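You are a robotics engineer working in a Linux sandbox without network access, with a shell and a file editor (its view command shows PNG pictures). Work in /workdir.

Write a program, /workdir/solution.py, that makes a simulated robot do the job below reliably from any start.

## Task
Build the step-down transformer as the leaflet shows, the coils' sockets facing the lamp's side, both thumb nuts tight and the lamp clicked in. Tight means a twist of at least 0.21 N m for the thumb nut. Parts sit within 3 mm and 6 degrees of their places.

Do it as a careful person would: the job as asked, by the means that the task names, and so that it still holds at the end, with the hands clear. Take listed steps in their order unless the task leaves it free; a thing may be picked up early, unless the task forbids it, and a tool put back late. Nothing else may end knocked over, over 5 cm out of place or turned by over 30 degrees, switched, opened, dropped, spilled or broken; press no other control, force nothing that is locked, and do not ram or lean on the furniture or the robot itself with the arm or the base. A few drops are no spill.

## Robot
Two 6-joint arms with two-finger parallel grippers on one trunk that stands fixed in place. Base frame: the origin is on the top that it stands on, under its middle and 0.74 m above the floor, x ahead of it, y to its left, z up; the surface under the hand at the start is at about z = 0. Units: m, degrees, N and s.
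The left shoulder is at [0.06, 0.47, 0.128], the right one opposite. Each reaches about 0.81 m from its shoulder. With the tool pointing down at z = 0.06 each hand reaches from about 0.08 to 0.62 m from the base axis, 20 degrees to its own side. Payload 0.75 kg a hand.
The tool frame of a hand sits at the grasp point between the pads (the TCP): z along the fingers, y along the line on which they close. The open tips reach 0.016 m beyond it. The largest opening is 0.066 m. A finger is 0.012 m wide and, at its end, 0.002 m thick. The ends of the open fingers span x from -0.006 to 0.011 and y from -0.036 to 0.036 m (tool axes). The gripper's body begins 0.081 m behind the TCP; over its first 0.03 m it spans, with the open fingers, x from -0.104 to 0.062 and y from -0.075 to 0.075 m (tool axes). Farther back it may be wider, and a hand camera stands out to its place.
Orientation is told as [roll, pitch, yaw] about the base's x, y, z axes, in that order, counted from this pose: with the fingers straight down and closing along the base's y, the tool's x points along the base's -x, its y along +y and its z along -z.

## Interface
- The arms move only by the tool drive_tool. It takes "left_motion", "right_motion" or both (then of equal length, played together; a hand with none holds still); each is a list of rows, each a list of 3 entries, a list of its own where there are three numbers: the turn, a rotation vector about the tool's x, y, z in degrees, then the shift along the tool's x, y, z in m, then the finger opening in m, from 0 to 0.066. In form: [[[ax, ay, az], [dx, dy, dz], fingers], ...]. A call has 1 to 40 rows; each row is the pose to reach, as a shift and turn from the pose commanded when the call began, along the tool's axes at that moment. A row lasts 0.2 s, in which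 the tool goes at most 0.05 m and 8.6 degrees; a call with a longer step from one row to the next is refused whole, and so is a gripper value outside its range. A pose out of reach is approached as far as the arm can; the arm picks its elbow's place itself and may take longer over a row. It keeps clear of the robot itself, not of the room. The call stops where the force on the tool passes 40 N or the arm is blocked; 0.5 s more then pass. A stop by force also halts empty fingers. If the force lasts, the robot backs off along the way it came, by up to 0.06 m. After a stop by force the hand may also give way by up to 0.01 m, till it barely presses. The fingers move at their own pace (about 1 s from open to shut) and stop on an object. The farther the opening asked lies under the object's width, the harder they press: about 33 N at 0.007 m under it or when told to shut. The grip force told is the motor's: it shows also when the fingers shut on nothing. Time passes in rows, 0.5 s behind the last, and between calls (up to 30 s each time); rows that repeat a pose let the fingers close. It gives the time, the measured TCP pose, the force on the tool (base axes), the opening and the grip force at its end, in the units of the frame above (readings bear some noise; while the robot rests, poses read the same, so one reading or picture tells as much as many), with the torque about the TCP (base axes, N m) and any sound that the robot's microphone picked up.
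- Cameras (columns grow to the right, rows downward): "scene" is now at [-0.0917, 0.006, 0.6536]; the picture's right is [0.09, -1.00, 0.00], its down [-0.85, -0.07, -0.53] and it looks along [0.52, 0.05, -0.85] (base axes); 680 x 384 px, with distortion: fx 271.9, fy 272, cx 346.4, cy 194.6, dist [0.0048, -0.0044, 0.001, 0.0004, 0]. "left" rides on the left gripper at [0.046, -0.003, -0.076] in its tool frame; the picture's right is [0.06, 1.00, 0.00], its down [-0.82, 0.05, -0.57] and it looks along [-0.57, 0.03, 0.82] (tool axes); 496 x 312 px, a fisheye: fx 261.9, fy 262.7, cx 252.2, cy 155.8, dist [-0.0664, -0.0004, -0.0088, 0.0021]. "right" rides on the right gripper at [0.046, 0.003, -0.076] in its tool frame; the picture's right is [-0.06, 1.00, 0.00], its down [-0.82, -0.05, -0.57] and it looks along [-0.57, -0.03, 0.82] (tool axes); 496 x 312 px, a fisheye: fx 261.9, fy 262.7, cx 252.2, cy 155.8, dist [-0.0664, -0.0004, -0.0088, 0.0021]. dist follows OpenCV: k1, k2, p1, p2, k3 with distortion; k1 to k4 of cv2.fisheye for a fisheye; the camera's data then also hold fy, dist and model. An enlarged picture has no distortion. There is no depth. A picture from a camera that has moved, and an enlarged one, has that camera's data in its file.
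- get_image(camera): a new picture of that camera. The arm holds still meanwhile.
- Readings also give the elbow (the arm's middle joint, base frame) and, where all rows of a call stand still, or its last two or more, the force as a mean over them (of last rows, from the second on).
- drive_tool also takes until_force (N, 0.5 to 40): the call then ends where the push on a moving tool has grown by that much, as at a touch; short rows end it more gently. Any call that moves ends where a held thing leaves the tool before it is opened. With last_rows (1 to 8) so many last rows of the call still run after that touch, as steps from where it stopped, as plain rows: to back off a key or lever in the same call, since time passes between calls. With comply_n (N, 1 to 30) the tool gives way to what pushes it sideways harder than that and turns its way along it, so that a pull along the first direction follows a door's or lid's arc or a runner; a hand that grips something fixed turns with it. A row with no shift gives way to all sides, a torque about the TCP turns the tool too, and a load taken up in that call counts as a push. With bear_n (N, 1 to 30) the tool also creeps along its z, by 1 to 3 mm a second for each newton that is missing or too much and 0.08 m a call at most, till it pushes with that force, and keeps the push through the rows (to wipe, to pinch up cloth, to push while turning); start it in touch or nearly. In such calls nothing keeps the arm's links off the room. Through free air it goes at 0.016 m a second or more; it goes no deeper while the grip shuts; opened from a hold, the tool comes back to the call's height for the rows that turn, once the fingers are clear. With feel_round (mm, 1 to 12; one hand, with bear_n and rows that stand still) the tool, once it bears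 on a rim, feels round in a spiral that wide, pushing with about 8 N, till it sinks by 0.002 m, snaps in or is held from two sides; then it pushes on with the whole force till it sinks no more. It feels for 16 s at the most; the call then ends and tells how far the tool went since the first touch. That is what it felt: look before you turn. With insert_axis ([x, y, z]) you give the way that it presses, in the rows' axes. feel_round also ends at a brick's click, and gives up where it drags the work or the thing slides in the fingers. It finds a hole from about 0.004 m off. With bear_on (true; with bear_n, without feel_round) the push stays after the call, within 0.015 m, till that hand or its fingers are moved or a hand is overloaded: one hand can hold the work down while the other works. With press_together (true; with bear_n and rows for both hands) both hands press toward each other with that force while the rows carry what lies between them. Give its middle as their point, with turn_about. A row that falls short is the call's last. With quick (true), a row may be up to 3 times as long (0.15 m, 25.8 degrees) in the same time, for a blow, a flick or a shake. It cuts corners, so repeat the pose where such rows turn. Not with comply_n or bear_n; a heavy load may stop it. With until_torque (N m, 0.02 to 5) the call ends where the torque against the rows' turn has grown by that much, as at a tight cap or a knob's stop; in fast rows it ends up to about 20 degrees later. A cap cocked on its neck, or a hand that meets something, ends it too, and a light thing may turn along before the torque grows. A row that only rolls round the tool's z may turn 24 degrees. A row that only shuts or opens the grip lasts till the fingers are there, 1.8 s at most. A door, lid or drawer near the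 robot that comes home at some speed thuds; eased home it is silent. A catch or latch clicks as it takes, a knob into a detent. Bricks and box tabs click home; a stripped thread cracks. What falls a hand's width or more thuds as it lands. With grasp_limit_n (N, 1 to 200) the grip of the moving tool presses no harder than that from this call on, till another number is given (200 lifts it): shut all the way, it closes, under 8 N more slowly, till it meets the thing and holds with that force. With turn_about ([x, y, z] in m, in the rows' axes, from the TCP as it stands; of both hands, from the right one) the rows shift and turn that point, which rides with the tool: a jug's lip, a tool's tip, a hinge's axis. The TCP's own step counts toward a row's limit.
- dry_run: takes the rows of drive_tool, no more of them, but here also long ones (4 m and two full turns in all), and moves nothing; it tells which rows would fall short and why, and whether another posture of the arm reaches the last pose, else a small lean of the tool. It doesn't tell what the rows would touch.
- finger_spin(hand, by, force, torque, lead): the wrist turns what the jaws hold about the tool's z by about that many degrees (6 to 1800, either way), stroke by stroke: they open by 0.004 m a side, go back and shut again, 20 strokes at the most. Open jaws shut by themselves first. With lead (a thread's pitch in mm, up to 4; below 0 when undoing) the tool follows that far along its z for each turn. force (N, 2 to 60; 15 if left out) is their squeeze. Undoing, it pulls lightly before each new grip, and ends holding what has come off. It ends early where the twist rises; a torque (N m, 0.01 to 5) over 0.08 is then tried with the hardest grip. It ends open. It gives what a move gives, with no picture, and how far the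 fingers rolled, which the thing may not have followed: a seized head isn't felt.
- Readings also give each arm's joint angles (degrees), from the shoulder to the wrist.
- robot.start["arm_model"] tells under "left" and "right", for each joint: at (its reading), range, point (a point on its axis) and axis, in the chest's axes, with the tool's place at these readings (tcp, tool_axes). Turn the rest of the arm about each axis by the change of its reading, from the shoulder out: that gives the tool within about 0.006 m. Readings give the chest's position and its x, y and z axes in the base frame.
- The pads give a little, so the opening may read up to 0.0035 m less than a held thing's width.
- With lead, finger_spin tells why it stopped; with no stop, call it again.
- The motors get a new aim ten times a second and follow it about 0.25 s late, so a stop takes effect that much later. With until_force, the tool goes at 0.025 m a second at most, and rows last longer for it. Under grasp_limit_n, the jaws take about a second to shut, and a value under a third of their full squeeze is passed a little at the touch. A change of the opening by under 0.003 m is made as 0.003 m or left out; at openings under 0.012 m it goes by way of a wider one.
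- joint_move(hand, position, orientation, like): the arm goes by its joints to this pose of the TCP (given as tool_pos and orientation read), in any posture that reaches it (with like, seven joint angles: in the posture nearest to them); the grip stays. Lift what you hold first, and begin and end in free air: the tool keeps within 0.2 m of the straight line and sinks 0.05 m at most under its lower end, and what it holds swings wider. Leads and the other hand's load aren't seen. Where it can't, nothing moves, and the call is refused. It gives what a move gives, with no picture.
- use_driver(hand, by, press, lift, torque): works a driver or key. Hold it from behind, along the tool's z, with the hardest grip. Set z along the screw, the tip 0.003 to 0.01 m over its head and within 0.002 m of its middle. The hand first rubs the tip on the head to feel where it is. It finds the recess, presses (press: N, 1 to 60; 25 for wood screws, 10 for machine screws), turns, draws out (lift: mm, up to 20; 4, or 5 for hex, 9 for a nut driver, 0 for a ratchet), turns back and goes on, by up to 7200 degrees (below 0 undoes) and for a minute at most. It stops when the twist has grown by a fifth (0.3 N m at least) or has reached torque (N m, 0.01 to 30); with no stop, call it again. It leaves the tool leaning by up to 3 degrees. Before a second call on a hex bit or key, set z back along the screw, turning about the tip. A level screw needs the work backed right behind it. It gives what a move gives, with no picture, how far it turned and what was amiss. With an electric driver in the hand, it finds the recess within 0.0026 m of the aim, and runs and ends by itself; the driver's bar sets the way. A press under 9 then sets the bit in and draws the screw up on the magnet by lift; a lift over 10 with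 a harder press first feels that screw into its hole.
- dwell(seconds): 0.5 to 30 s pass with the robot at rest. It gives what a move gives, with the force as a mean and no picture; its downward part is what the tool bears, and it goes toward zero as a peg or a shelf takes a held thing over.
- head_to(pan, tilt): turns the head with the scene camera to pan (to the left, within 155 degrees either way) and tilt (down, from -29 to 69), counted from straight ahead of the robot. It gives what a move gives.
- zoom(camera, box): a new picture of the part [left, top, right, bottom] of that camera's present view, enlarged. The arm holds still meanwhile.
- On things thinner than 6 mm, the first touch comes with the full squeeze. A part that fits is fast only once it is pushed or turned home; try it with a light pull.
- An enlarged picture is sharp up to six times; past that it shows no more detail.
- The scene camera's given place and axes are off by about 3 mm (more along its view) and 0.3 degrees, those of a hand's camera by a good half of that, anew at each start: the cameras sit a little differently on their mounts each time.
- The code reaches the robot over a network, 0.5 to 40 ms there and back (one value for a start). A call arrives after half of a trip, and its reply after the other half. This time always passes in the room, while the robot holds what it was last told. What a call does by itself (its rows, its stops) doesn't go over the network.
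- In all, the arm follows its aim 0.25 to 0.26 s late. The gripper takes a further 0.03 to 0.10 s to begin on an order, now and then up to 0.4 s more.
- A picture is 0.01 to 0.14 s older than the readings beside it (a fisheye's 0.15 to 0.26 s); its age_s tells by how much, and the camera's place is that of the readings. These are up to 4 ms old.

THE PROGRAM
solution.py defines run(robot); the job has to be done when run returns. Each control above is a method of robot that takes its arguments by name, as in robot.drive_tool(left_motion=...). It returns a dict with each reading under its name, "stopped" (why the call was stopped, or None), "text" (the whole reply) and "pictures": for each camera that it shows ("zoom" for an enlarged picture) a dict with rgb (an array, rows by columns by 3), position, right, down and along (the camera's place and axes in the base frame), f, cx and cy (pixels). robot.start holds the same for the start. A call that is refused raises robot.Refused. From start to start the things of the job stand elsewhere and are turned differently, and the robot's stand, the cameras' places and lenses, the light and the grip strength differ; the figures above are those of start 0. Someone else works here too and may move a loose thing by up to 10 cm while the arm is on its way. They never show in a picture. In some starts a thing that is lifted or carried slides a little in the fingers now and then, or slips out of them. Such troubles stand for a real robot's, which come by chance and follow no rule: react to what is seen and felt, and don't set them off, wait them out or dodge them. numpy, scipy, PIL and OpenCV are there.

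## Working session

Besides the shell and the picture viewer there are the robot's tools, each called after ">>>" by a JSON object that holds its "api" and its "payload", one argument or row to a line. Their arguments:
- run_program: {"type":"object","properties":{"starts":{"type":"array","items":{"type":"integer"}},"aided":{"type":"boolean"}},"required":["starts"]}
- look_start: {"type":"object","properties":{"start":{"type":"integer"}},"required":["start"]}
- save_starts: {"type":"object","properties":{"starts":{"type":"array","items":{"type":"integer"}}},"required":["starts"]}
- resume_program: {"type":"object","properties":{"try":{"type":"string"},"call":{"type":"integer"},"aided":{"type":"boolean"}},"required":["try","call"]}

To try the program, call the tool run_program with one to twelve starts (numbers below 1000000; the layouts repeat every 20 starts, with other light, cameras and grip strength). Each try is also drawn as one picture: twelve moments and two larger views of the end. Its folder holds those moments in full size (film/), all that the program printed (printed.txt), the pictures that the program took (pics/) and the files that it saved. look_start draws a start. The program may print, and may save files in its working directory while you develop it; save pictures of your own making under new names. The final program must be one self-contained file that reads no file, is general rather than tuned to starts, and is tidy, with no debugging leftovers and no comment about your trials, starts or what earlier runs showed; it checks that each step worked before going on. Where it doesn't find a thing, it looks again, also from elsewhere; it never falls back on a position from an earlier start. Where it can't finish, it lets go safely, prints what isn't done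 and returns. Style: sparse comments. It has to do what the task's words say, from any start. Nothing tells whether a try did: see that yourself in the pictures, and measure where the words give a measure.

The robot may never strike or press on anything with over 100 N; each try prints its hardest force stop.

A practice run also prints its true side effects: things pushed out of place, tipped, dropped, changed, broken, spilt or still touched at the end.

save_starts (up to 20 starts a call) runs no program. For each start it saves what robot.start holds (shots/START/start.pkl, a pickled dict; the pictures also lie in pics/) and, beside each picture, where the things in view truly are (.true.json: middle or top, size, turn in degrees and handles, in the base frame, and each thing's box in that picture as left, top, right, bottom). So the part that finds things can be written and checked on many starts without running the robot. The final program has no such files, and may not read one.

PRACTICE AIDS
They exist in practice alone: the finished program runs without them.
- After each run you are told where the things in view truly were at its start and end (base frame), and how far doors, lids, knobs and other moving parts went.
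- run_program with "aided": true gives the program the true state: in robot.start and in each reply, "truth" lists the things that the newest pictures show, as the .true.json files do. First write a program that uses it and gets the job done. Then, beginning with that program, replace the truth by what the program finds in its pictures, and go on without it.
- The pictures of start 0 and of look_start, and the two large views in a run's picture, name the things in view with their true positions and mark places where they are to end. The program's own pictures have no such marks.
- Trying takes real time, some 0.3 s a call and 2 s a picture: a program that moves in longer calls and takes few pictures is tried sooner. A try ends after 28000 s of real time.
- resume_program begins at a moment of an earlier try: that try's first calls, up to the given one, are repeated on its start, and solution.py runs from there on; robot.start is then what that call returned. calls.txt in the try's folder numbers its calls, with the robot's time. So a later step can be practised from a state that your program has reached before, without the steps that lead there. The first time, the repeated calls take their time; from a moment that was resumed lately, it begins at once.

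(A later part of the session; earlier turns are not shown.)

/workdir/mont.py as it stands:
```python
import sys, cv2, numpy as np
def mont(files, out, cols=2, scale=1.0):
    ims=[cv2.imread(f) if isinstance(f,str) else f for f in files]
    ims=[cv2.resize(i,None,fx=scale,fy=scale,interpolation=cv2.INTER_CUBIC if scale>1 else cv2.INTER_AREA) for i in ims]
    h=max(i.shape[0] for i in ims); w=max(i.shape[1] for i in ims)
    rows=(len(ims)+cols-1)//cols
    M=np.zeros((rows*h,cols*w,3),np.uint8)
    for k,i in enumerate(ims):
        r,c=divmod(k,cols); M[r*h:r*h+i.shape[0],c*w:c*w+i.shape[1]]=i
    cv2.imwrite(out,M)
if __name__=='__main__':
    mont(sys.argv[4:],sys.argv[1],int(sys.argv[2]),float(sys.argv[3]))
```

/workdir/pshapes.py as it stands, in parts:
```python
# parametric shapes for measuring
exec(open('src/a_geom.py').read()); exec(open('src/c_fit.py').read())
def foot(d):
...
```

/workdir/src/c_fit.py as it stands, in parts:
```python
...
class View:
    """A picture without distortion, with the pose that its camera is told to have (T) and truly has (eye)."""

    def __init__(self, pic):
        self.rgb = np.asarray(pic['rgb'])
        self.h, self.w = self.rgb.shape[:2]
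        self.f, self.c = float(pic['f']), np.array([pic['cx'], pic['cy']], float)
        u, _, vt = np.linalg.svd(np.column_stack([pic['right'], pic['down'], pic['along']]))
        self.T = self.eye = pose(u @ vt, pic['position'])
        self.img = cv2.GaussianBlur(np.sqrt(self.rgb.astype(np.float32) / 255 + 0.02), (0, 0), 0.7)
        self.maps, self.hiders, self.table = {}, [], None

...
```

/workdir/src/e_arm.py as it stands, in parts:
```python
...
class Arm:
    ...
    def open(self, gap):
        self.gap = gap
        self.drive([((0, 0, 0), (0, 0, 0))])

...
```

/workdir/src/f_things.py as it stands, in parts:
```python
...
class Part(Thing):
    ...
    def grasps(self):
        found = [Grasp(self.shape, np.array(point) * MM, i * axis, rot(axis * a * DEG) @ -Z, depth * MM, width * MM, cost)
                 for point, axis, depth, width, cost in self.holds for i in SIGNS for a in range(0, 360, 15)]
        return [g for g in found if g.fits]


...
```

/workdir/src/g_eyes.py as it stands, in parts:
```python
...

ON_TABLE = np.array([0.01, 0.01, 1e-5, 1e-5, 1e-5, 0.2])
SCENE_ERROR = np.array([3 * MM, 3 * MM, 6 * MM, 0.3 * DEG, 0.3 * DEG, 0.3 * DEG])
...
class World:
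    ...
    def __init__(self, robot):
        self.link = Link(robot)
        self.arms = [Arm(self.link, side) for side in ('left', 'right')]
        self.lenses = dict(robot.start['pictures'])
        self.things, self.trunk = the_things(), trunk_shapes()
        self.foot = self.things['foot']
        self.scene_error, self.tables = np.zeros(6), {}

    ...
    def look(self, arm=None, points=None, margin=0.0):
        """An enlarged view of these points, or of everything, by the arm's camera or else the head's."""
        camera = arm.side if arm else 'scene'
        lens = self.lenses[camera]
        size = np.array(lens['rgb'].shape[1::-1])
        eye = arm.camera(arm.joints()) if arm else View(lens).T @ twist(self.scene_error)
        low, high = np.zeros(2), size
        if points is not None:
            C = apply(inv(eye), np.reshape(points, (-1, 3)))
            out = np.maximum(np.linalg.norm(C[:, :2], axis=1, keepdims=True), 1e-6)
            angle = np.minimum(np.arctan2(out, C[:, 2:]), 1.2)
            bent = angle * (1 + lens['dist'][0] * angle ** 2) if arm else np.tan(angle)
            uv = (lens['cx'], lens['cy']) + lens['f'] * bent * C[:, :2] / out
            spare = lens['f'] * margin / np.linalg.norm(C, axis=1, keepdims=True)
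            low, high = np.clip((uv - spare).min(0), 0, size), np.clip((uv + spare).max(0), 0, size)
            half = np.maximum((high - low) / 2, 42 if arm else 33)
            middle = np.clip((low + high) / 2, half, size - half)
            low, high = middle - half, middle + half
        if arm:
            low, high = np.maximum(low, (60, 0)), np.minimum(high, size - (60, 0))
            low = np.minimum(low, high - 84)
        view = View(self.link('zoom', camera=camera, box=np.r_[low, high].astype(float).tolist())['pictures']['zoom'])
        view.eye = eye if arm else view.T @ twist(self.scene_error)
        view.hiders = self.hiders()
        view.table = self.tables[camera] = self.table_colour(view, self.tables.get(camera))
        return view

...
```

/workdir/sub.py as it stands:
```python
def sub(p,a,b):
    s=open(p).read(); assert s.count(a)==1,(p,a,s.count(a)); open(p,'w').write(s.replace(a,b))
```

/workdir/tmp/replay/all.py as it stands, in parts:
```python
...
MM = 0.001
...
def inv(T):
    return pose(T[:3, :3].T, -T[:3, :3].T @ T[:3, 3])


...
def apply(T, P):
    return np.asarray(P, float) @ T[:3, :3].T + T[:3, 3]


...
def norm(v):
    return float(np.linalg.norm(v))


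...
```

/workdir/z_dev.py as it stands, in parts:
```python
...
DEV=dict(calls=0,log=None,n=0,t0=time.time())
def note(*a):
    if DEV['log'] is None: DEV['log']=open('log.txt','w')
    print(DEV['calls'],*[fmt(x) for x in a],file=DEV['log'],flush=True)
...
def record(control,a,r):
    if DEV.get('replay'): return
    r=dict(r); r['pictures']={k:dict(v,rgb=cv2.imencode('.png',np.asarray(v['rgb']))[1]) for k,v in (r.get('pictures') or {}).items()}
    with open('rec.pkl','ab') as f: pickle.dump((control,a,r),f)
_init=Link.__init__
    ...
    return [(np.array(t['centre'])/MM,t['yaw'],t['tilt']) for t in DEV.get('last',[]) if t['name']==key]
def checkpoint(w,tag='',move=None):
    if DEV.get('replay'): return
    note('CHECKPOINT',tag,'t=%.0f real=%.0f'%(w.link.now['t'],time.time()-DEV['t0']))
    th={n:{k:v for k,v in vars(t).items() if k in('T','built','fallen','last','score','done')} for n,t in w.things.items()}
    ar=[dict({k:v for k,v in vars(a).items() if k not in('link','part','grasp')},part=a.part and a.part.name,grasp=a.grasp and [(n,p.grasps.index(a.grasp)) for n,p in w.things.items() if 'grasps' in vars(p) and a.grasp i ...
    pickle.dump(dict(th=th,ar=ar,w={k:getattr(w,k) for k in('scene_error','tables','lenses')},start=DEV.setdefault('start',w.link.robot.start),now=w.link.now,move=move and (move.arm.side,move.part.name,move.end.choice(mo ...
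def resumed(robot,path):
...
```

```bash
cd /workdir && cat src/i_work.py
```

```text
# ---------------------------------------------------------------- getting about

def travel(world, arm, q, wanted=0.025):
    if np.isnan(q).any():
        raise Trouble(f'the {arm.side} arm does not reach that far')
    arm.follow(route(world, arm, q, arm.read('finger_gap'), wanted), rest=2)


def park(world, arm):
    if np.abs(arm.joints() - PARKED).max() > 5 * DEG:
        travel(world, arm, PARKED)
    if not arm.aim_known:
        arm.slack = np.zeros(6)
        arm.jump(PARKED)


def lookouts(world, arm, target, distances):
    """Joint poses with ample room from which the hand's camera faces the target."""
    still, found = around(world, arm), []
    for yaw, a, b, distance in itertools.product(range(0, 360, 20), (-20, 0, 20), (-20, 0, 20), distances):
        T = pose(rot(Z * yaw * DEG) @ rot((a * DEG, b * DEG, 0)) @ DOWN)
        eye = T @ arm.mount
        T = shift(*(target - distance * eye[:3, 2] - eye[:3, 3])) @ T
        q = arm.solve(T)
        if strain(q) < 0.3 and T[2, 3] > 0.12 and min(clearance(arm, q, OPEN, still, None, 0.045)) > 0.04:
            found.append(q)
    return found


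def calibrate(world, arm):
    """Looks at the foot from postures as unlike as can be, to learn how the arm's readings are off."""
    options = np.array(lookouts(world, arm, world.foot.middle() - 0.025 * Z, (0.24, 0.29)))
    weights = np.array([2, 1, 1, 1.5, 1.5, 0.6])
    chosen = [options[np.linalg.norm((options - options.mean(0)) * weights, axis=1).argmin()]]
    while len(chosen) < 10:
        chosen.append(options[np.min([np.linalg.norm((options - q) * weights, axis=1) for q in chosen], axis=0).argmax()])
    for q in chosen[:1] + sorted(chosen[1:6], key=lambda q: q[5]) + chosen[6:]:
        if len(arm.sightings) < 6:
            travel(world, arm, q, 0.025 if arm.sightings else 0.04)
            world.sight_foot(arm)
    note('errors', arm.side, arm.errors[:6] / DEG, arm.errors[6:12] / MM, arm.errors[12:] / DEG)  #D
    if len(arm.sightings) < 4:
        raise Trouble(f'the {arm.side} hand\'s camera does not make out the foot')


def hunt(world, thing, near):
    """Looks for a thing with the hands' cameras: round where it last was, then all over the table."""
    foot = world.foot.T[:3, 3]
    places = [foot + (x, y, 0) for x in (0, -0.17, 0.12) for y in (0, 0.25, -0.25)]
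    for place in ([] if near is None else [near * (1, 1, 0)]) + places:
        for arm in sorted(world.arms, key=lambda a: norm(a.shoulder - place)):
            options = lookouts(world, arm, place, (0.3,))
            if options and len(arm.sightings) > 3:
                travel(world, arm, min(options, key=lambda q: arm.camera(q)[2, 2]))
                found = world.search(thing, world.look(arm), arm, near)
                park(world, arm)
                if found:
                    return True
    return False


def survey(world, wanted=None):
    """Makes sure of where the loose things are, and looks again for those that have moved."""
    world.check_foot()
    wide, lost = world.look(), {}
    for thing in world.loose():
        if thing.T is None:
            lost[thing] = thing.last
        elif thing is wanted or paint_match(wide, thing.shape, thing.T, wide.hiders) < 0.45:
            if not world.confirm(thing):
                lost[thing], thing.last, thing.T = thing.middle(), thing.middle(), None
    for thing, near in lost.items():
        wide.hiders = world.hiders()
        world.search(thing, wide, near=near)
        note('searched', thing.name, thing.score, thing.T is not None and np.r_[thing.middle() / MM, thing.T[2, :3]], truth(thing.name))  #D
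    if wanted and wanted.T is None and not hunt(world, wanted, wanted.last):
        raise Trouble(f'the {wanted.name} is nowhere to be seen')


# ---------------------------------------------------------------- handling

HOVER = 0.004


def pick(world, move):
    arm, part, grasp = move.arm, move.part, move.part.grasps[move.g]
    part.T, arm.free_gap = move.start.choice(move.g)
    travel(world, arm, arm.solve(part.T @ grasp.T @ shift(z=-grasp.back)))
    arm.open(arm.free_gap)
    score, T = world.sight_part(arm, part)
    if score < 0.55:
        raise Trouble(f'the {part.name} is not where it was')
    arm.grasp = grasp
    arm.follow(arm.line(T @ grasp.T @ shift(z=-0.005)), 0.012)
    arm.settle(T @ grasp.T, 1.2 * MM, 1.0 * DEG, 3)
    width = arm.shut()
    note('closed', width / MM, arm.read('finger_force'), gap_to(T @ grasp.T, arm.tool()) / U)  #D
    if not -0.005 < width - grasp.width < 0.003:
        raise Trouble(f'the fingers did not get the {part.name}')
    along = offset_of(inv(T @ grasp.T) @ arm.tool()) * (1, 0, 1, 0, 1, 0)
    arm.part, arm.grip, part.built = part, inv(grasp.T @ twist(along)), False
    arm.follow(arm.line(shift(z=move.start.rise) @ arm.tool()), 0.008, rest=2)
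    world.sight_held(arm, False)


def let_go(arm):
    """Opens the fingers and draws them back."""
    if arm.part and not arm.part.built:
        arm.part.T, arm.part.score = arm.tool() @ arm.grip, 0.0
    arm.open(arm.free_gap)
    back, arm.part, arm.grasp, arm.slack = arm.grasp.back, None, None, np.zeros(6)
    arm.follow(arm.line(arm.tool() @ shift(z=-back)), 0.01, rest=2)


def suits(world, arm, goal, rise, gap):
    """Whether the arm has the reach and the room to lower its part to the goal and let go, as the part sits now."""
    at = goal @ inv(arm.grip)
    Q = arm.solve(np.array([at, shift(z=rise / 2) @ at, shift(z=rise) @ at, at @ shift(z=-arm.grasp.back)]))
    if np.isnan(Q).any():
        return False
    still, width = around(world, arm), arm.grasp.width
    rooms = [clearance(arm, q, g, still, None, 0.005) for q, g in zip(Q, (gap, width, width, gap))]
    note('suits', np.array(rooms).ravel() / MM)  #D
    return all(free > -0.001 and height > -0.003 for free, height in rooms)


def put_down(world, arm, goal, gap):
    for step in range(2):
        if not suits(world, arm, goal, RISE, gap):
            raise Trouble(f'the {arm.part.name} has shifted too far in the fingers')
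        if step == 0:
            travel(world, arm, arm.solve(shift(z=RISE) @ goal @ inv(arm.grip)))
            world.sight_held(arm, False)
    arm.follow(arm.line(shift(z=HOVER) @ goal @ inv(arm.grip)), 0.008)
    arm.settle(shift(z=HOVER) @ goal @ inv(arm.grip), 2 * MM, 1.0 * DEG, 2)
    arm.follow(arm.line(shift(z=-0.002) @ goal @ inv(arm.grip)), 0.004, free=False)
    part, arm.free_gap = arm.part, gap
    let_go(arm)
    part.T = goal


def set_aside(world, arm):
    """Puts the held part on a free place of the table, in the rest that is nearest to how it hangs."""
    part, gap = arm.part, min(OPEN, arm.grasp.width + 0.016)
    T = arm.tool() @ arm.grip
    if T[2, 3] < 0.16:
        arm.follow(arm.line(shift(z=min(part.depth + 0.01, 0.16 - T[2, 3])) @ arm.tool()), 0.006)
    rest = min([UP] + [R for R, _ in part.rests], key=lambda R: -R[2, :3] @ T[2, :3])
    level = pose(Rotation.align_vectors([Z], [T[:3, :3] @ rest[2, :3]])[0].as_matrix() @ T[:3, :3])
    goals = [(cost, part.resting(turn(Z, yaw * DEG) @ level, at)) for at, cost in free_spots(world, part) for yaw in range(0, 360, 30)]
    goals = [(cost + strain(arm.solve(goal @ inv(arm.grip))), goal) for cost, goal in goals]
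    for cost, goal in sorted(goals, key=lambda g: g[0])[:200]:
        if np.isfinite(cost) and room([(part.shape, goal)], world.placed()) > 0.01 and suits(world, arm, goal, RISE, gap):
            return put_down(world, arm, goal, gap)
    raise Trouble(f'there is no place to put the {part.name} down')


def recover(world):
    """Gets both hands empty and out of the way after a trouble."""
    for arm in world.arms:
        part = arm.part
        if part and arm.read('finger_gap') > 0.5 * arm.grasp.width and not part.built:
            try:
                set_aside(world, arm)
            except Trouble as trouble:
                note('TROUBLE aside', trouble)  #D
        if arm.part and arm.read('finger_gap') < 0.5 * arm.grasp.width and not part.built:
            part.last, part.T, part.fallen = part.middle(arm.tool() @ arm.grip), None, True
            arm.part = arm.grasp = None
        if arm.grasp:
            let_go(arm)
        park(world, arm)


# ---------------------------------------------------------------- building in

PITCH, THREAD, TIGHT = 1.25 * MM, 7.5 * MM, 0.21
PECKS = np.array([(0, 0), (0, 0), (0, 0), (1, 0), (-1, 0), (0, 1), (0, -1), (1, 1), (-1, -1), (1, -1), (-1, 1)]) * 1.3 * MM


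class Fitting:
    """Lowers the held part into its seat on the foot."""

    def __init__(self, world, move):
        self.world, self.arm, self.part, self.grasp = world, move.arm, move.part, move.arm.grasp
        goal, self.gap = move.end.choice(move.g)
        self.seat, self.aside = inv(world.foot.T) @ goal, np.zeros(2)

    def goal(self, height=0.0):
        return shift(z=height) @ self.world.foot.T @ self.seat

    def tool_at(self, height):
        return shift(*self.aside) @ self.goal(height) @ inv(self.arm.grip)

    def height(self):
        return (self.arm.tool() @ self.arm.grip - self.goal())[2, 3]

    def check_room(self):
        if not suits(self.world, self.arm, self.goal(), self.part.depth + 0.012, self.gap):
            raise Trouble(f'the {self.part.name} has shifted too far in the fingers')

    def press(self, height, force=0, step=0.002):
        """Aims that low, and with that much more force. Tells how high the part then is."""
        if force:
            self.arm.bear(self.tool_at(height), self.goal()[:3, 3], force)
        else:
            self.arm.follow(self.arm.line(self.tool_at(height)), step, free=False)
        note('press', height / MM, force, gap_to(self.goal(), self.arm.tool() @ self.arm.grip) / U, self.arm.read('wrist_force'))  #D
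        return self.height()

    def enter(self):
        """Goes on down from just above the seat's mouth. Tells whether the part went in."""
        depth = self.part.depth
        if depth and all(self.press(depth - 0.007, force) > depth - 0.0035 for force in (0, 7)):
            return False
        return any(self.press(-0.003, force, 0.004 if depth else 0.002) < 0.002 for force in (0, 7))

    def start(self):
        world, arm, depth = self.world, self.arm, self.part.depth
        self.check_room()
        travel(world, arm, arm.solve(self.tool_at(depth + RISE)))
        world.sight_held(arm, True)
        for self.aside in PECKS:
            self.check_room()
            arm.follow(arm.line(self.tool_at(depth + 0.014)), 0.008, rest=2)
            world.sight_held(arm, True)
            self.check_room()
            arm.follow(arm.line(self.tool_at(depth + HOVER)), 0.004)
            arm.settle(self.tool_at(depth + HOVER), 0.6 * MM, 0.5 * DEG, 2)
            if self.enter():
                arm.free_gap, self.part.T, self.part.built = self.gap, self.goal(), True
                return
            arm.follow(arm.line(shift(z=depth + 0.008 - self.height()) @ arm.tool()), 0.006, free=False)
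        raise Trouble(f'the {self.part.name} does not go into its place')

    def seen_off(self):
        """The nudge from the seat to where the part is seen; None if it does not show there."""
        score, seen = self.world.sight_seated(self.arm, self.part, self.seat)
        note('RESULT', self.part.name, score, gap_to(self.seat, seen) / U, truth(self.part.name), truth('foot'))  #D
        return gap_to(self.seat, seen) if score > 0.5 else None

    def finish(self):
        """Lets go, and looks whether the part sits right."""
        if self.arm.part:
            let_go(self.arm)
        else:
            travel(self.world, self.arm, self.arm.solve(self.goal() @ self.grasp.T @ shift(z=-self.grasp.back)))
        off = self.seen_off()
        if off is None or norm(off[:3]) > 0.0025 or norm(off[3:]) > 4 * DEG:
            self.part.built = False
            self.part.T = self.world.foot.T @ nudge(self.seat, np.zeros(6) if off is None else off)
            raise Trouble(f'the {self.part.name} does not sit right')


class Screwing(Fitting):
    """Starts a nut on its stud, runs it down stroke by stroke, and tightens it."""

    def __init__(self, world, move):
        super().__init__(world, move)
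        self.gap, self.left, self.idle = 0.05, THREAD, [0.11]
        q, still = self.arm.solve(self.tool_at(0)), around(world, self.arm)
        rolls = np.arange(-132, 133, 12) * DEG
        free = [clearance(self.arm, np.r_[q[:5], a], self.gap, still, None, 0.005)[0] > 0.001 for a in rolls]
        runs = [[a for a, _ in run] for ok, run in itertools.groupby(zip(rolls, free), key=lambda r: r[1]) if ok]
        rolls = max(runs + [[q[5]]], key=len)
        note('rolls', rolls[0] / DEG, rolls[-1] / DEG)  #D
        if len(rolls) < 6:
            raise Trouble('there is no room to turn the nut')
        self.first, self.last = rolls[0], rolls[-1]
        self.seat = self.seat @ turn(Z, q[5] - self.first)

    def check_room(self):
        if self.arm.grip[2, 2] > -np.cos(4 * DEG):
            raise Trouble(f'the {self.part.name} is tilted in the fingers')
        super().check_room()

    def enter(self):
        """A nut that has caught the thread holds the hand down."""
        arm, way = self.arm, min(self.last - self.first, 144 * DEG)
        if self.press(self.part.depth - 0.007) > self.part.depth + 0.0015:
            return False
        arm.roll(way, 12 * DEG)
        before = arm.tool()
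        arm.follow(arm.line(shift(z=0.004) @ before), 0.002, free=False)
        rose = (arm.tool() - before)[2, 3]
        note('pulled', rose / MM, self.height() / MM, arm.read('wrist_force'))  #D
        if rose < 0.001:
            arm.follow(arm.line(shift(z=-0.001) @ before), 0.002, free=False)
            self.left -= PITCH * way / (2 * np.pi)
            return True
        arm.roll(-way, 24 * DEG)
        return False

    def centred(self, above=0.0):
        """The tool's pose on the stud's axis at the beginning of a stroke."""
        T = pose(DOWN, self.goal(max(self.left, 0) + above + self.grasp.T[2, 3])[:3, 3] - self.arm.drift)
        return T @ turn(Z, self.first - joints_for(self.arm.shoulder + self.arm.errors[6:9], T)[5] + self.arm.errors[5])

    def astray(self):
        return norm((self.centred() - self.arm.tool())[:2, 3])

    def come_down(self):
        self.world.sight_seated(self.arm, self.part, shift(z=max(self.left, 0)) @ self.seat)
        self.arm.follow(self.arm.line(self.centred(0.022)), 0.008)
        self.arm.follow(self.arm.line(self.centred()), 0.006)

    def regrip(self):
        """Opens, turns back and shuts; from above and with a new look if the hand has left the stud's axis."""
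        arm = self.arm
        for attempt in range(3):
            arm.open(self.gap)
            lift = attempt or self.astray() > 0.005
            if lift:
                arm.follow(arm.line(shift(z=0.028) @ arm.tool()), 0.008)
            arm.roll(self.first - arm.joints()[5], 24 * DEG)
            if lift:
                self.come_down()
            arm.settle(self.centred(), 1.2 * MM, 2 * DEG, 3)
            if self.astray() < 0.004 and abs(arm.shut() - self.grasp.width) < 0.003:
                return
        raise Trouble(f'the {self.part.name} is not between the fingers')

    def tighten(self):
        """Turns in whole strokes while the nut is high, then in short steps, with the twist read after each."""
        arm, twists = self.arm, [0.0]
        while self.left > -3 * PITCH and sum(t > 0.5 * TIGHT for t in twists) < 30:
            if self.last - arm.joints()[5] < 15 * DEG or self.astray() > 0.0035 or arm.gap:
                self.regrip()
            way, free_way = self.last - arm.joints()[5], 2 * np.pi * self.left / PITCH - 60 * DEG
            if free_way > 30 * DEG:
                way, options = min(way, free_way), {'until_torque': 0.15}
            else:
                way, options = min(way, (6 if twists[-1] > 0.08 else 24) * DEG), {}
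            if arm.roll(way, min(12 * DEG, way / 2.9), **options):
                self.left, twists = 0.0, [0.1]
                self.regrip()
                continue
            self.left -= PITCH * way / (2 * np.pi)
            twist = arm.read('wrist_torque') @ -arm.tool()[:3, 2]
            self.idle += [twist] * bool(options)
            twists.append(twist - np.median(self.idle))
            note('turn', way / DEG, self.left / MM, twist, twists[-1], self.astray() / MM, truth(self.part.name))  #D
            if twists[-1] > 1.5 * TIGHT or sum(t > 1.15 * TIGHT for t in twists) > 3:
                return
        raise Trouble(f'the {self.part.name} does not get tight')

    def finish(self):
        arm = self.arm
        if not arm.part:
            travel(self.world, arm, arm.solve(self.centred(0.028)))
            arm.open(self.gap)
            arm.grasp, arm.free_gap = self.grasp, self.gap
            self.come_down()
        self.tighten()
        let_go(arm)
        off = self.seen_off()
        if off is not None and off[2] > 0.0025:
            self.left = off[2]
            raise Trouble(f'the {self.part.name} is not down on the bar')


class Plugging(Fitting):
    """Presses the lamp into its socket till it clicks."""

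    def enter(self):
        self.arm.clicked = False
        return any(self.press(self.part.depth - 0.008, force) < self.part.depth - 0.0035 for force in (0, 7))

    def press_on_top(self):
        """Presses on the dome with the fingertips, where the lamp has slid in the grip."""
        world, arm, top = self.world, self.arm, self.goal(0.042)[:3, 3]
        still = around(world, arm, [self.part])
        tools = [pose(rot(Z * yaw * DEG) @ rot(Y * lean * DEG) @ DOWN, top) @ shift(z=-TIP)
                 for lean in (0, -10, 10, -20, 20) for yaw in range(0, 360, 15)]
        tools = [T for T in tools if strain(arm.solve(T)) < 1 and clearance(arm, arm.solve(T), 0.009, still, None, 0.006)[0] > 0.004]
        if not tools:
            raise Trouble('there is no room to press on the lamp')
        travel(world, arm, arm.solve(shift(z=0.03) @ tools[0]))
        arm.open(0.009)
        self.seen_off()
        T = shift(*self.goal(0.042)[:3, 3] - top - arm.drift) @ tools[0]
        arm.follow(arm.line(shift(z=0.008) @ T), 0.006)
        arm.settle(shift(z=0.008) @ T, 1.0 * MM, 1 * DEG, 3)
        arm.follow(arm.line(shift(z=-0.002) @ T), 0.003, free=False)
        for force in range(6, 31, 4):
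            if not arm.clicked:
                arm.bear(T, top, force)
                note('top', force, gap_to(T, arm.tool()) / U, arm.read('wrist_force'))  #D
        arm.follow(arm.line(shift(z=0.03) @ T), 0.008, rest=2, free=False)

    def finish(self):
        arm = self.arm
        if arm.part:
            for force in range(4, 29, 4):
                if arm.clicked or self.press(0.0, force) < -0.002:
                    break
            arm.follow(arm.line(arm.tool()), free=False)
            let_go(arm)
        if not arm.clicked:
            self.press_on_top()
        off = self.seen_off()
        if not arm.clicked and (off is None or off[2] > 0.0005):
            self.part.built = off is not None
            raise Trouble('the lamp does not click in')
```

```bash
cd /workdir && cat replay.py recview.py rs.sh lg.sh sub.py py; ls runs | tail -20; cat m13.py m14.py | head -80
```

```text
"""python3 replay.py runs/NNN_startS main.py : runs the current source on the recorded replies (in tmp/replay)"""
import sys,os,pickle,glob,cv2,numpy as np,shutil
def load(folder):
    out=[]
    with open(folder+'/rec.pkl','rb') as f:
        while True:
            try: c,a,r=pickle.load(f)
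            except EOFError: return out
            r['pictures']={k:dict(v,rgb=cv2.imdecode(v['rgb'],-1)) for k,v in r['pictures'].items()}
            out.append((c,a,r))
class End(BaseException): pass
class Robot:
    class Refused(Exception): pass
    def __init__(s,rec): s.rec=rec; s.start=rec[0][2]; s.i=1
    def __getattr__(s,name):
        def call(**a):
            pic=('zoom','get_image')
            if s.i>=len(s.rec): raise End
            if name in pic:
                while s.i<len(s.rec) and s.rec[s.i][0] not in pic: s.i+=1
                if s.i>=len(s.rec): raise End
            elif s.rec[s.i][0] in pic: return dict(s.rec[s.i-1][2],pictures={})
            s.i+=1
            return s.rec[s.i-1][2]
        return call
if __name__=='__main__':
    rec=load(sys.argv[1])
    src=''.join(open(f).read() for f in sorted(glob.glob('src/[a-y]_*.py'))+['z_dev.py']+sys.argv[2:])
    shutil.rmtree('tmp/replay',ignore_errors=True); os.makedirs('tmp/replay'); os.chdir('tmp/replay'); open('all.py','w').write(src)
    G={}; exec(compile(src,'all.py','exec'),G); G['DEV']['replay']=True
    try: G['run'](Robot(rec))
    except End: print('end of record')
from dev import *
from replay import load
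def world_of(path):
    s=pickle.load(open(path,'rb'))
    class Shim: start=s['start']
    w=World(Shim()); w.link.now.update(s['now']); vars(w).update(s['w'])
    for n,d in s['th'].items(): vars(w.things[n]).update(d)
    for a,d in zip(w.arms,s['ar']): vars(a).update(d); a.part=w.things.get(d['part'])
    return w
def view_of(w,rec,i):
    for c,a,r in rec[:i+1]: w.link.now.update(r)
    v=View(r['pictures']['zoom']); arm={x.side:x for x in w.arms}.get(a['camera'])
    v.eye=arm.camera(arm.joints()) if arm else v.T@twist(w.scene_error); v.table=w.tables.get(a['camera']); return v
def bundle(make,d,free,views,Ts,sig_t=0.002,sig_r=0.003,iters=(6,4,3,2.5,2.5,2.5),sig=2.0,hiders=None):
    d=dict(d); d0=dict(d); Ts=list(Ts); X0=np.zeros(6*len(views))
    for reach in iters:
        s=make(d); sv=[make({**d,k:d[k]+0.01}) for k in free]; n=len(free)+6*len(views); Js=[];O=[];S=[];W=[]
        for i,(v,T) in enumerate(zip(views,Ts)):
            E=v.eye; tc=inv(E)@T; eye=inv(tc)[:3,3]
            P,D,w,cnt=s.outline(eye,4*norm(eye)/v.f); C=apply(tc,P); uv=v.project(C); al=v.project(C+1e-4*D@tc[:3,:3].T)-uv
            ok=np.flatnonzero(v.inside(uv)&(w>0)); ok=ok[unhidden(P[ok],eye,s,T,v.hiders)]; nr=unit(al[ok])[:,::-1]*(1,-1); uv=uv[ok]
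            J=np.zeros((len(ok),n))
            for j,q in enumerate(sv): J[:,j]=((v.project(apply(tc,q.outline(eye,0,cnt)[0][ok]))-uv)*nr).sum(1)/0.01
            for j in range(6): J[:,len(free)+6*i+j]=((v.project(apply(inv(E)@nudge(T,1e-6*np.eye(6)[j]),P[ok]))-uv)*nr).sum(1)/1e-6
            o,st=v.edges_across(uv,nr,reach); Js.append(J);O.append(o);S.append(st);W.append(w[ok])
        J,O,S,W=(np.concatenate(m) for m in(Js,O,S,W)); pr=np.diag(np.r_[np.full(len(free),sig),np.tile([sig_t]*3+[sig_r]*3,len(views))]**-2.); x0=np.r_[[d[k]-d0[k] for k in free],X0]
        dx=np.zeros(n); r=np.arange(len(J))
        for wd in np.geomspace(reach/2,0.7,8):
            tr=S/(1+((O-(J@dx)[:,None])/wd)**2)**2; pk=tr.argmax(1); w=W*tr[r,pk]/(2*wd)**2; H=J.T@(J*w[:,None])+pr
            dx=np.linalg.solve(H,J.T@(w*O[r,pk])-pr@x0)
        for j,k in enumerate(free): d[k]+=dx[j]
        X0=X0+dx[len(free):]; Ts=[nudge(T,dx[len(free)+6*i:][:6]) for i,T in enumerate(Ts)]
    sd=np.sqrt(np.diag(np.linalg.inv(H)))
    print(' '.join('%s=%.2f(%.2f)'%(k,d[k],sd[j]) for j,k in enumerate(free)))
    return d,Ts
#!/bin/bash
# rs.sh run...: troubles and results
for r in "$@"; do for d in runs/${r}*; do echo "== $d"; grep -E "TROUBLE|heard|STOPPED|REFUSED|Error|searched.*False|CHECKPOINT END" $d/log.txt | cut -c1-${W:-150}; grep RESULT $d/log.txt | awk '{i=index($0,"["); j=index($0,"]"); split(substr($0,i+1,j-i-1),a," "); printf "%s:%s(%s %s %s) ", $3, substr($0,i-5,4), a[1],a[2],a[3]} END{print ""}'; done; done
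#!/bin/bash
# lg.sh run [from-regex]: compact log
sed -n "/${2:-.}/,\$p" runs/$1*/log.txt | cut -c1-${W:-230} | grep -v "^[0-9]* route" | awk '!($2=="held" && $1==last){print} {last=($2=="held")?$1:-1}' | sed 's/\[(array(//; s/   */ /g'
def sub(p,a,b):
    s=open(p).read(); assert s.count(a)==1,(p,a,s.count(a)); open(p,'w').write(s.replace(a,b))
#!/bin/bash
OMP_NUM_THREADS=1 PYTHONPATH=/workdir:$PYTHONPATH exec python3 "$@"
011_start5
012_start5
013_start5
014_start5
015_start5
016_start5
017_start5
018_start5
019_start5
020_start5
021_start5
022_start5
023_start5
024_start0
024_start1
024_start2
024_start3
024_start4
024_start6
025_start3
from dev import *
import re
d=pickle.load(open('runs/025_start3/probe.pkl','rb'))
sh=np.array([.06,.47,.128]); trunk=trunk_shapes()
B=[];F=[]
for k,Ts,t in d:
    if k=='own': continue
    m=re.search(r"row (\d+): the arm would meet the robot's body; short by ([\d.]+)",t)
    if m and int(m[1])>14:
        i=int(m[1])-1; dirn=unit(Ts[i-1][:3,3]-Ts[i][:3,3]); B.append((k,shift(*dirn*float(m[2]))@Ts[i])); F+=[(k,T) for T in Ts[13:i]]
    elif 'every row' in t: F+=[(k,T) for T in Ts[13:]]
pickle.dump((B,F),open('tmp/bound.pkl','wb'))
def body(T):
    fr=chain(sh,joints_for(sh,T)); return [(FINGERS[i],fr[-1]@shift(y=i*.033)) for i in SIGNS]+[(PIECES[i],fr[i]) for i in(6,4,3,2)]
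for kind in('base','mast'):
    r=np.array([room(body(T),trunk,0.08) for k,T in B if k==kind])/MM; print(kind,len(r),np.percentile(r,[0,10,25,50,75,90,100]))
for k,T in B[:60:2]:
    p=T[:3,3]-(sh*(1,1,0) if k=='base' else 0); w=p-HAND*T[:3,2]
    print(k,'tcp r,z',np.array([norm(p[:2]),p[2]])/MM,'wrist r,z',np.array([norm(w[:2]),w[2]])/MM,'radial in tool',T[:3,:3].T@unit(p*(1,1,0)),'q2 %.0f'%(joints_for(sh,T)[2]/DEG),'room %.0f'%(room(body(T),trunk,0.08)/MM))
from dev import *
B,F=pickle.load(open('tmp/bound.pkl','rb'))
sh=np.array([.06,.47,0]); trunk=trunk_shapes()
def pts(T): return np.vstack([apply(T@shift(y=i*.033),FINGERS[i].skin) for i in SIGNS]+[apply(T,PIECES[6].skin)])
Ps=[pts(T)-sh for k,T in B if k=='base']
f=lambda x: np.array([np.linalg.norm(P-x[:3],axis=1).min()-x[3] for P in Ps])
s=least_squares(f,[0,0,0,.14],loss='soft_l1',f_scale=.005); print(s.x/MM,np.percentile(s.fun,[0,10,25,50,75,90,100])/MM)
for (k,T),r in zip([b for b in B if b[0]=='base'],s.fun):
    if abs(r)>.008: print(round(r/MM),(T[:3,3]-sh)/MM,T[:3,2],T[:3,1])
def body(T):
    fr=chain(sh+.128*Z,joints_for(sh+.128*Z,T)); return [(FINGERS[i],fr[-1]@shift(y=i*.033)) for i in SIGNS]+[(PIECES[i],fr[i]) for i in(6,4,3,2)]
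for k,T in B:
    if k=='mast':
        r=[room([b],trunk,.08)/MM for b in body(T)]
        if min(r)>5: print(np.round(r),T[:3,3]/MM,T[:3,2],T[:3,1])
```

```bash
cd /workdir && ./rs.sh 024 | cut -c1-200
```

```text
== runs/024_start0
453 TEXT drive_tool heard: snap
458 CHECKPOINT END t=642 real=563
core:0.87(0.5 0.2 -0.9) red:0.82(1.2 0.7 -0.2) blue:0.76(-0.3 0.7 -0.4) yoke:0.57(0.6 -0.2 1.6) clamp:0.89(-0.2 -0.3 -0.7) first:0.68(-0.2 1.1 -0.9) second:0.72(0.2 0.2 -0.6) lamp:0.69(-0.5 -2.5 -0.3)
== runs/024_start1
439 TEXT drive_tool heard: snap
446 CHECKPOINT END t=670 real=579
core:0.88(0.1 0 -1) red:0.77(1 0.1 -0.6) blue:0.80(0.8 -1.1 -0.2) yoke:0.76(0.2 -0.4 -0.4) clamp:0.85(-0.3 -1 1) first:0.62(0 1 -0.6) second:0.68(-0.1 1.2 -0.7) lamp:0.90(-0.1 0.4 0.2) 
== runs/024_start2
177 TROUBLE the clamp bar is not where it was
451 TEXT drive_tool heard: snap
458 CHECKPOINT END t=711 real=597
core:0.89(-0.4 0.5 -0.8) red:0.88(0.5 0.8 -0.3) blue:0.74(-0.6 -0.4 -0.2) yoke:0.76(-1.2 0 -0.6) clamp:0.91(-1.1 -0.6 -0.3) first:0.69(-0.3 1.1 -1.3) second:0.74(0.6 0.5 -0.1) lamp:0.78(0 0.4 0.1) 
== runs/024_start3
103 TROUBLE the left arm was stopped: out of reach
116 TROUBLE the left arm was stopped: out of reach
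127 TROUBLE the left arm was stopped: out of reach
138 TROUBLE the left arm was stopped: out of reach
141 CHECKPOINT END t=202 real=152
core:0.89(0 0.3 -0.7) 
== runs/024_start4
439 TEXT drive_tool heard: snap
446 CHECKPOINT END t=703 real=616
core:0.80(0.3 0.7 -0.8) red:0.86(0.2 -0.5 -0.3) blue:0.75(-0.7 0.3 -0.2) yoke:0.52(-0.4 -1.3 1.1) clamp:0.86(0 0.3 0.4) first:0.65(-0.2 0.4 -1) second:0.75(0.3 -0.7 0) lamp:0.37(0.7 0 -0.5) 
== runs/024_start6
163 TROUBLE the yoke is not where it was
334 TROUBLE no free way for the right arm
428 TROUBLE the lamp is not where it was
437 TROUBLE the lamp is not where it was
446 TROUBLE the lamp is not where it was
455 TROUBLE the lamp is not where it was
457 CHECKPOINT END t=782 real=662
core:0.90(-0.6 -0.2 -0.8) red:0.67(0.2 -0.7 -0.8) blue:0.73(-1 -0.2 0) yoke:0.84(-0.8 -0.2 -1) clamp:0.89(1.1 -0.6 0) first:0.67(-0.1 1.1 -0.4) second:0.61(0.3 0.2 0.6) 
```

```bash
cd /workdir && python3 - <<'E'
from sub import sub
sub('src/c_fit.py','''    def __init__(self, pic):
        self.rgb = np.asarray(pic['rgb'])
        self.h, self.w = self.rgb.shape[:2]
        self.f, self.c = float(pic['f']), np.array([pic['cx'], pic['cy']], float)
''','''    def __init__(self, pic, longest_f=np.inf):
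        scale = min(1.0, longest_f / pic['f'])
        self.rgb = cv2.resize(np.asarray(pic['rgb']), None, fx=scale, fy=scale, interpolation=cv2.INTER_AREA)
        self.h, self.w = self.rgb.shape[:2]
        self.f, self.c = scale * pic['f'], scale * (np.array([pic['cx'], pic['cy']]) + 0.5) - 0.5
''')
sub('src/g_eyes.py','''        low, high = np.zeros(2), size
        if points is not None:
            C = apply(inv(eye), np.reshape(points, (-1, 3)))
''','''        low, high, distance = np.zeros(2), size, 1.0
        if points is not None:
            C = apply(inv(eye), np.reshape(points, (-1, 3)))
            distance = norm(C.mean(0))
''')
sub('src/g_eyes.py','''        view = View(self.link('zoom', camera=camera, box=np.r_[low, high].astype(float).tolist())['pictures']['zoom'])
''','''        reply = self.link('zoom', camera=camera, box=np.r_[low, high].astype(float).tolist())
        view = View(reply['pictures']['zoom'], distance / FINEST)
''')
sub('src/g_eyes.py','''ON_TABLE = np.array''','''FINEST = 0.33 * MM  # for a pixel
import os; FINEST = float(os.environ.get('FINEST', 0.33)) * MM  #D
ON_TABLE = np.array''')
E
cat > rp.sh <<'E'
#!/bin/bash
# rp.sh folder tag : replay into tmp/replay_tag
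sed "s#tmp/replay#tmp/replay_$2#g" replay.py > tmp/replay_$2.py; OMP_NUM_THREADS=1 python3 tmp/replay_$2.py runs/$1 $3 > tmp/replay_$2.out 2>&1
E
chmod +x rp.sh; time (FINEST=0.33 ./rp.sh 024_start4 a & FINEST=0.25 ./rp.sh 024_start4 b; wait); cat tmp/replay_a.out tmp/replay_b.out | tail; for f in runs/024_start4 tmp/replay_a tmp/replay_b; do echo == $f; grep -E " (part|RESULT) " $f/log.txt | cut -c1-90; done
```

```text
end of record
end of record
== runs/024_start4
62 part core 0.70 [1 0.9 -1.1 0.2 -0.3 0.1] (([397 157 38] 69.00 0))
84 RESULT core 0.80 [0.3 0.7 -0.8 0.4 -0.1 0.1] (([360 -50 54] -90.00 0)) (([345 -50 66] -
95 part red coil 0.91 [1.1 0.6 0.7 -0.1 -0.1 0] (([485 -17 25] 77.00 0))
120 part red coil 0.85 [0.8 -2.3 -1 -0.3 -0.2 0] (([194 -29 25] 0.00 0))
140 RESULT red coil 0.86 [0.2 -0.5 -0.3 -0.1 -1.3 0.3] (([360 -15 61] -90.00 1)) (([345 -5
147 part blue coil 0.79 [1.8 1.7 0.7 0.7 -0.8 -0.1] (([342 -275 25] -130.00 0))
166 RESULT blue coil 0.75 [-0.7 0.3 -0.2 0 1.5 0.3] (([360 -85 61] -90.00 2)) (([345 -50 6
173 part yoke 0.79 [4.5 -0.9 -0.2 0.4 0 -0.4] (([261 -409 10] 89.00 0))
193 RESULT yoke 0.52 [-0.4 -1.3 1.1 -0.7 0.1 -0.1] (([360 -50 102] 90.00 0)) (([345 -50 66
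200 part clamp bar 0.84 [1.5 1.2 -0.7 -0.1 0.1 0] (([243 189 5] 41.00 0))
221 RESULT clamp bar 0.86 [0 0.3 0.4 0 0.3 0.2] (([360 -50 117] -90.00 0)) (([345 -50 66] 
229 part first thumb nut 0.69 [2 0.3 -0.8 -0.1 0 4] (([396 -435 9] 136.00 0) ([199 -290 9]
250 part first thumb nut 0.73 [0.1 -0.5 -1.4 0 0 2] (([396 -435 9] 136.00 0) ([196 -60 9] 
315 RESULT first thumb nut 0.65 [-0.2 0.4 -1 -0.6 0.3 0.1] (([396 -435 9] 136.00 0) ([360 
322 part second thumb nut 0.70 [2.9 2.2 0.5 0 -0.1 -4] (([396 -435 9] 136.00 0) ([360 32 1
385 RESULT second thumb nut 0.75 [0.3 -0.7 0 -0.8 -1.3 0.2] (([360 -132 131] -89.00 0) ([3
392 part lamp 0.82 [2.4 -0.6 -0.6 0 0.1 -0.3] (([262 -205 14] 166.00 90))
444 RESULT lamp 0.37 [0.7 0 -0.5 -0.3 -0.3 0.3] (([308 -110 38] 179.00 0)) (([345 -50 66] 
== tmp/replay_a
62 part core 0.70 [1 0.9 -1.1 0.2 -0.3 0.1] (([397 157 38] 69.00 0))
84 RESULT core 0.80 [0.3 0.7 -0.8 0.4 -0.1 0.1] (([360 -50 54] -90.00 0)) (([345 -50 66] -
95 part red coil 0.92 [1.1 0.6 0.7 0 -0.1 0] (([485 -17 25] 77.00 0))
120 part red coil 0.84 [0.8 -2.3 -1.1 -0.3 -0.2 0] (([194 -29 25] 0.00 0))
140 RESULT red coil 0.86 [0.2 -0.5 -0.3 -0.1 -1.2 0.3] (([360 -15 61] -90.00 1)) (([345 -5
147 part blue coil 0.92 [1.2 1.1 1 0 -0.2 -0.2] (([342 -275 25] -130.00 0))
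166 RESULT blue coil 0.75 [-0.7 0.3 -0.2 0 1.5 0.3] (([360 -85 61] -90.00 2)) (([345 -50 6
173 part yoke 0.62 [4.4 -0.9 -0.5 0.1 0 -0.5] (([261 -409 10] 89.00 0))
193 RESULT yoke 0.78 [-0.3 0.6 -0.6 0.3 -0.3 -0.2] (([360 -50 102] 90.00 0)) (([345 -50 66
200 part clamp bar 0.85 [1.1 0.9 -0.6 -0.1 0.1 0] (([243 189 5] 41.00 0))
== tmp/replay_b
62 part core 0.70 [1 0.9 -1.1 0.2 -0.3 0.1] (([397 157 38] 69.00 0))
84 RESULT core 0.80 [0.3 0.7 -0.8 0.4 -0.1 0.1] (([360 -50 54] -90.00 0)) (([345 -50 66] -
95 part red coil 0.90 [1.1 0.6 0.7 0 -0.1 0] (([485 -17 25] 77.00 0))
120 part red coil 0.85 [0.8 -2.3 -1 -0.3 -0.2 0] (([194 -29 25] 0.00 0))
140 RESULT red coil 0.86 [0.2 -0.5 -0.3 -0.1 -1.3 0.3] (([360 -15 61] -90.00 1)) (([345 -5
147 part blue coil 0.79 [1.8 1.7 0.7 0.7 -0.8 -0.1] (([342 -275 25] -130.00 0))
166 RESULT blue coil 0.75 [-0.7 0.3 -0.2 0 1.5 0.3] (([360 -85 61] -90.00 2)) (([345 -50 6
173 part yoke 0.75 [4.5 -0.9 -0.3 0.4 0 -0.5] (([261 -409 10] 89.00 0))
193 RESULT yoke 0.52 [-0.4 -1.3 1 -0.7 0 -0.1] (([360 -50 102] 90.00 0)) (([345 -50 66] -9
200 part clamp bar 0.84 [1.5 1.2 -0.7 -0.1 0.1 0] (([243 189 5] 41.00 0))
221 RESULT clamp bar 0.86 [0.1 0.3 0.4 0 0.3 0.3] (([360 -50 117] -90.00 0)) (([345 -50 66
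229 part first thumb nut 0.66 [1.9 0.3 -0.7 -0.1 0.1 2] (([396 -435 9] 136.00 0) ([199 -29
real	1m14.534s
user	2m12.732s
sys	0m1.369s
```

```bash
cd /workdir && cat dev.py && python3 - <<'E'
from sub import sub
sub('z_dev.py','''def checkpoint(w,tag='',move=None):
    if DEV.get('replay'): return
    note('CHECKPOINT',tag,'t=%.0f real=%.0f'%(w.link.now['t'],time.time()-DEV['t0']))
    th={n:{k:v for k,v in vars(t).items() if k in('T','built','fallen','last','score','done')} for n,t in w.things.items()}
    ar=[dict({k:v for k,v in vars(a).items() if k not in('link','part','grasp')},part=a.part and a.part.name,grasp=a.grasp and [(n,p.grasps.index(a.grasp)) for n,p in w.things.items() if 'grasps' in vars(p) and a.grasp in p.grasps][0]) for a in w.arms]
''','''def lite(w):
    th={n:{k:v for k,v in vars(t).items() if k in('T','built','fallen','last','score','done')} for n,t in w.things.items()}
    ar=[dict({k:v for k,v in vars(a).items() if k not in('link','part','grasp')},part=a.part and a.part.name,grasp=a.grasp and [(n,p.grasps.index(a.grasp)) for n,p in w.things.items() if 'grasps' in vars(p) and a.grasp in p.grasps][0]) for a in w.arms]
    return th,ar
def cased(kind):
    f=getattr(World,kind)
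    def g(w,*a,**k):
        if not DEV.get('bench'):
            th,ar=lite(w); args=[('arm',x.side) if isinstance(x,Arm) else ('thing',x.name) if isinstance(x,Thing) else ('v',x) for x in a]
            with open('cases.pkl','ab') as o: pickle.dump(dict(kind=kind,args=args,k=k,th=th,ar=ar,w={n:getattr(w,n) for n in('scene_error','tables')},i=getattr(w.link.robot,'i',None) if DEV.get('replay') else DEV.get('recorded',0),calls=DEV['calls']),o)
        return f(w,*a,**k)
    setattr(World,kind,g)
for _k in('sight_part','sight_held','sight_seated','confirm','check_foot'): cased(_k)
def checkpoint(w,tag='',move=None):
    if DEV.get('replay'): return
    note('CHECKPOINT',tag,'t=%.0f real=%.0f'%(w.link.now['t'],time.time()-DEV['t0']))
    th,ar=lite(w)
''')
sub('z_dev.py','''    if DEV.get('replay'): return
    r=dict(r);''','''    if DEV.get('replay'): return
    DEV['recorded']=DEV.get('recorded',0)+1
    r=dict(r);''')
E
(for s in 0 1 2; do FINEST=0.001 ./rp.sh 024_start$s c$s; done) & (for s in 3 4 6; do FINEST=0.001 ./rp.sh 024_start$s c$s; done); wait; for s in 0 1 2 3 4 6; do cp tmp/replay_c$s/cases.pkl runs/024_start$s/; tail -1 tmp/replay_c$s/log.txt | cut -c1-150; cat tmp/replay_c$s.out; done
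```

```text
import glob, pickle, time, sys
for f in sorted(glob.glob('src/[a-y]_*.py')): exec(compile(open(f).read(),f,'exec'))
from mont import mont
np.set_printoptions(precision=2,suppress=True,linewidth=170)
U=np.array([MM]*3+[DEG]*3)
def overlay(view,eye,things,hiders=(),scale=1,gamma=0.7):
    im=(255*(view.rgb[:,:,::-1]/255.)**gamma).astype('u1'); im=cv2.resize(im,None,fx=scale,fy=scale,interpolation=cv2.INTER_CUBIC)
    for s,T in things:
        P,uv,n,w=seen_edges(view,eye,s,T,list(things)+list(hiders))
        if not len(P): continue
        off,st=view.edges_across(uv,n,2.5); hit=(st*(abs(off)<1.2)).max(1)
        for p,h in zip(uv,hit):
            q=((p+0.5)*scale-0.5)*8
            cv2.circle(im,(int(q[0]),int(q[1])),7,(0,255,0) if h>0.4 else (255,0,255),-1,cv2.LINE_AA,3)
    return im
def tool_of(st,h): return pose(Rotation.from_euler('xyz',st[h+'_orientation'],degrees=True).as_matrix()@DOWN,st[h+'_tool_pos'])
def q_of(st,h):
    q=np.delete(st[h+'_joint angles'],2)*DEG
    return q*[-1,1,1,-1,1,-1] if h=='left' else q
U12=np.r_[U,U]
def note(*a): print('   #',*[('%.2f'%x if isinstance(x,float) else x) for x in a])
456 route 2 0.00 11.27 25.00
444 route 5 0.00 19.90 25.00
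456 route 5 0.00 20.28 25.00
138 route 0 0.00 20.66 25.00
end of record
444 route 5 0.00 20.46 25.00
455 route 0 0.00 21.31 25.00
end of record
```

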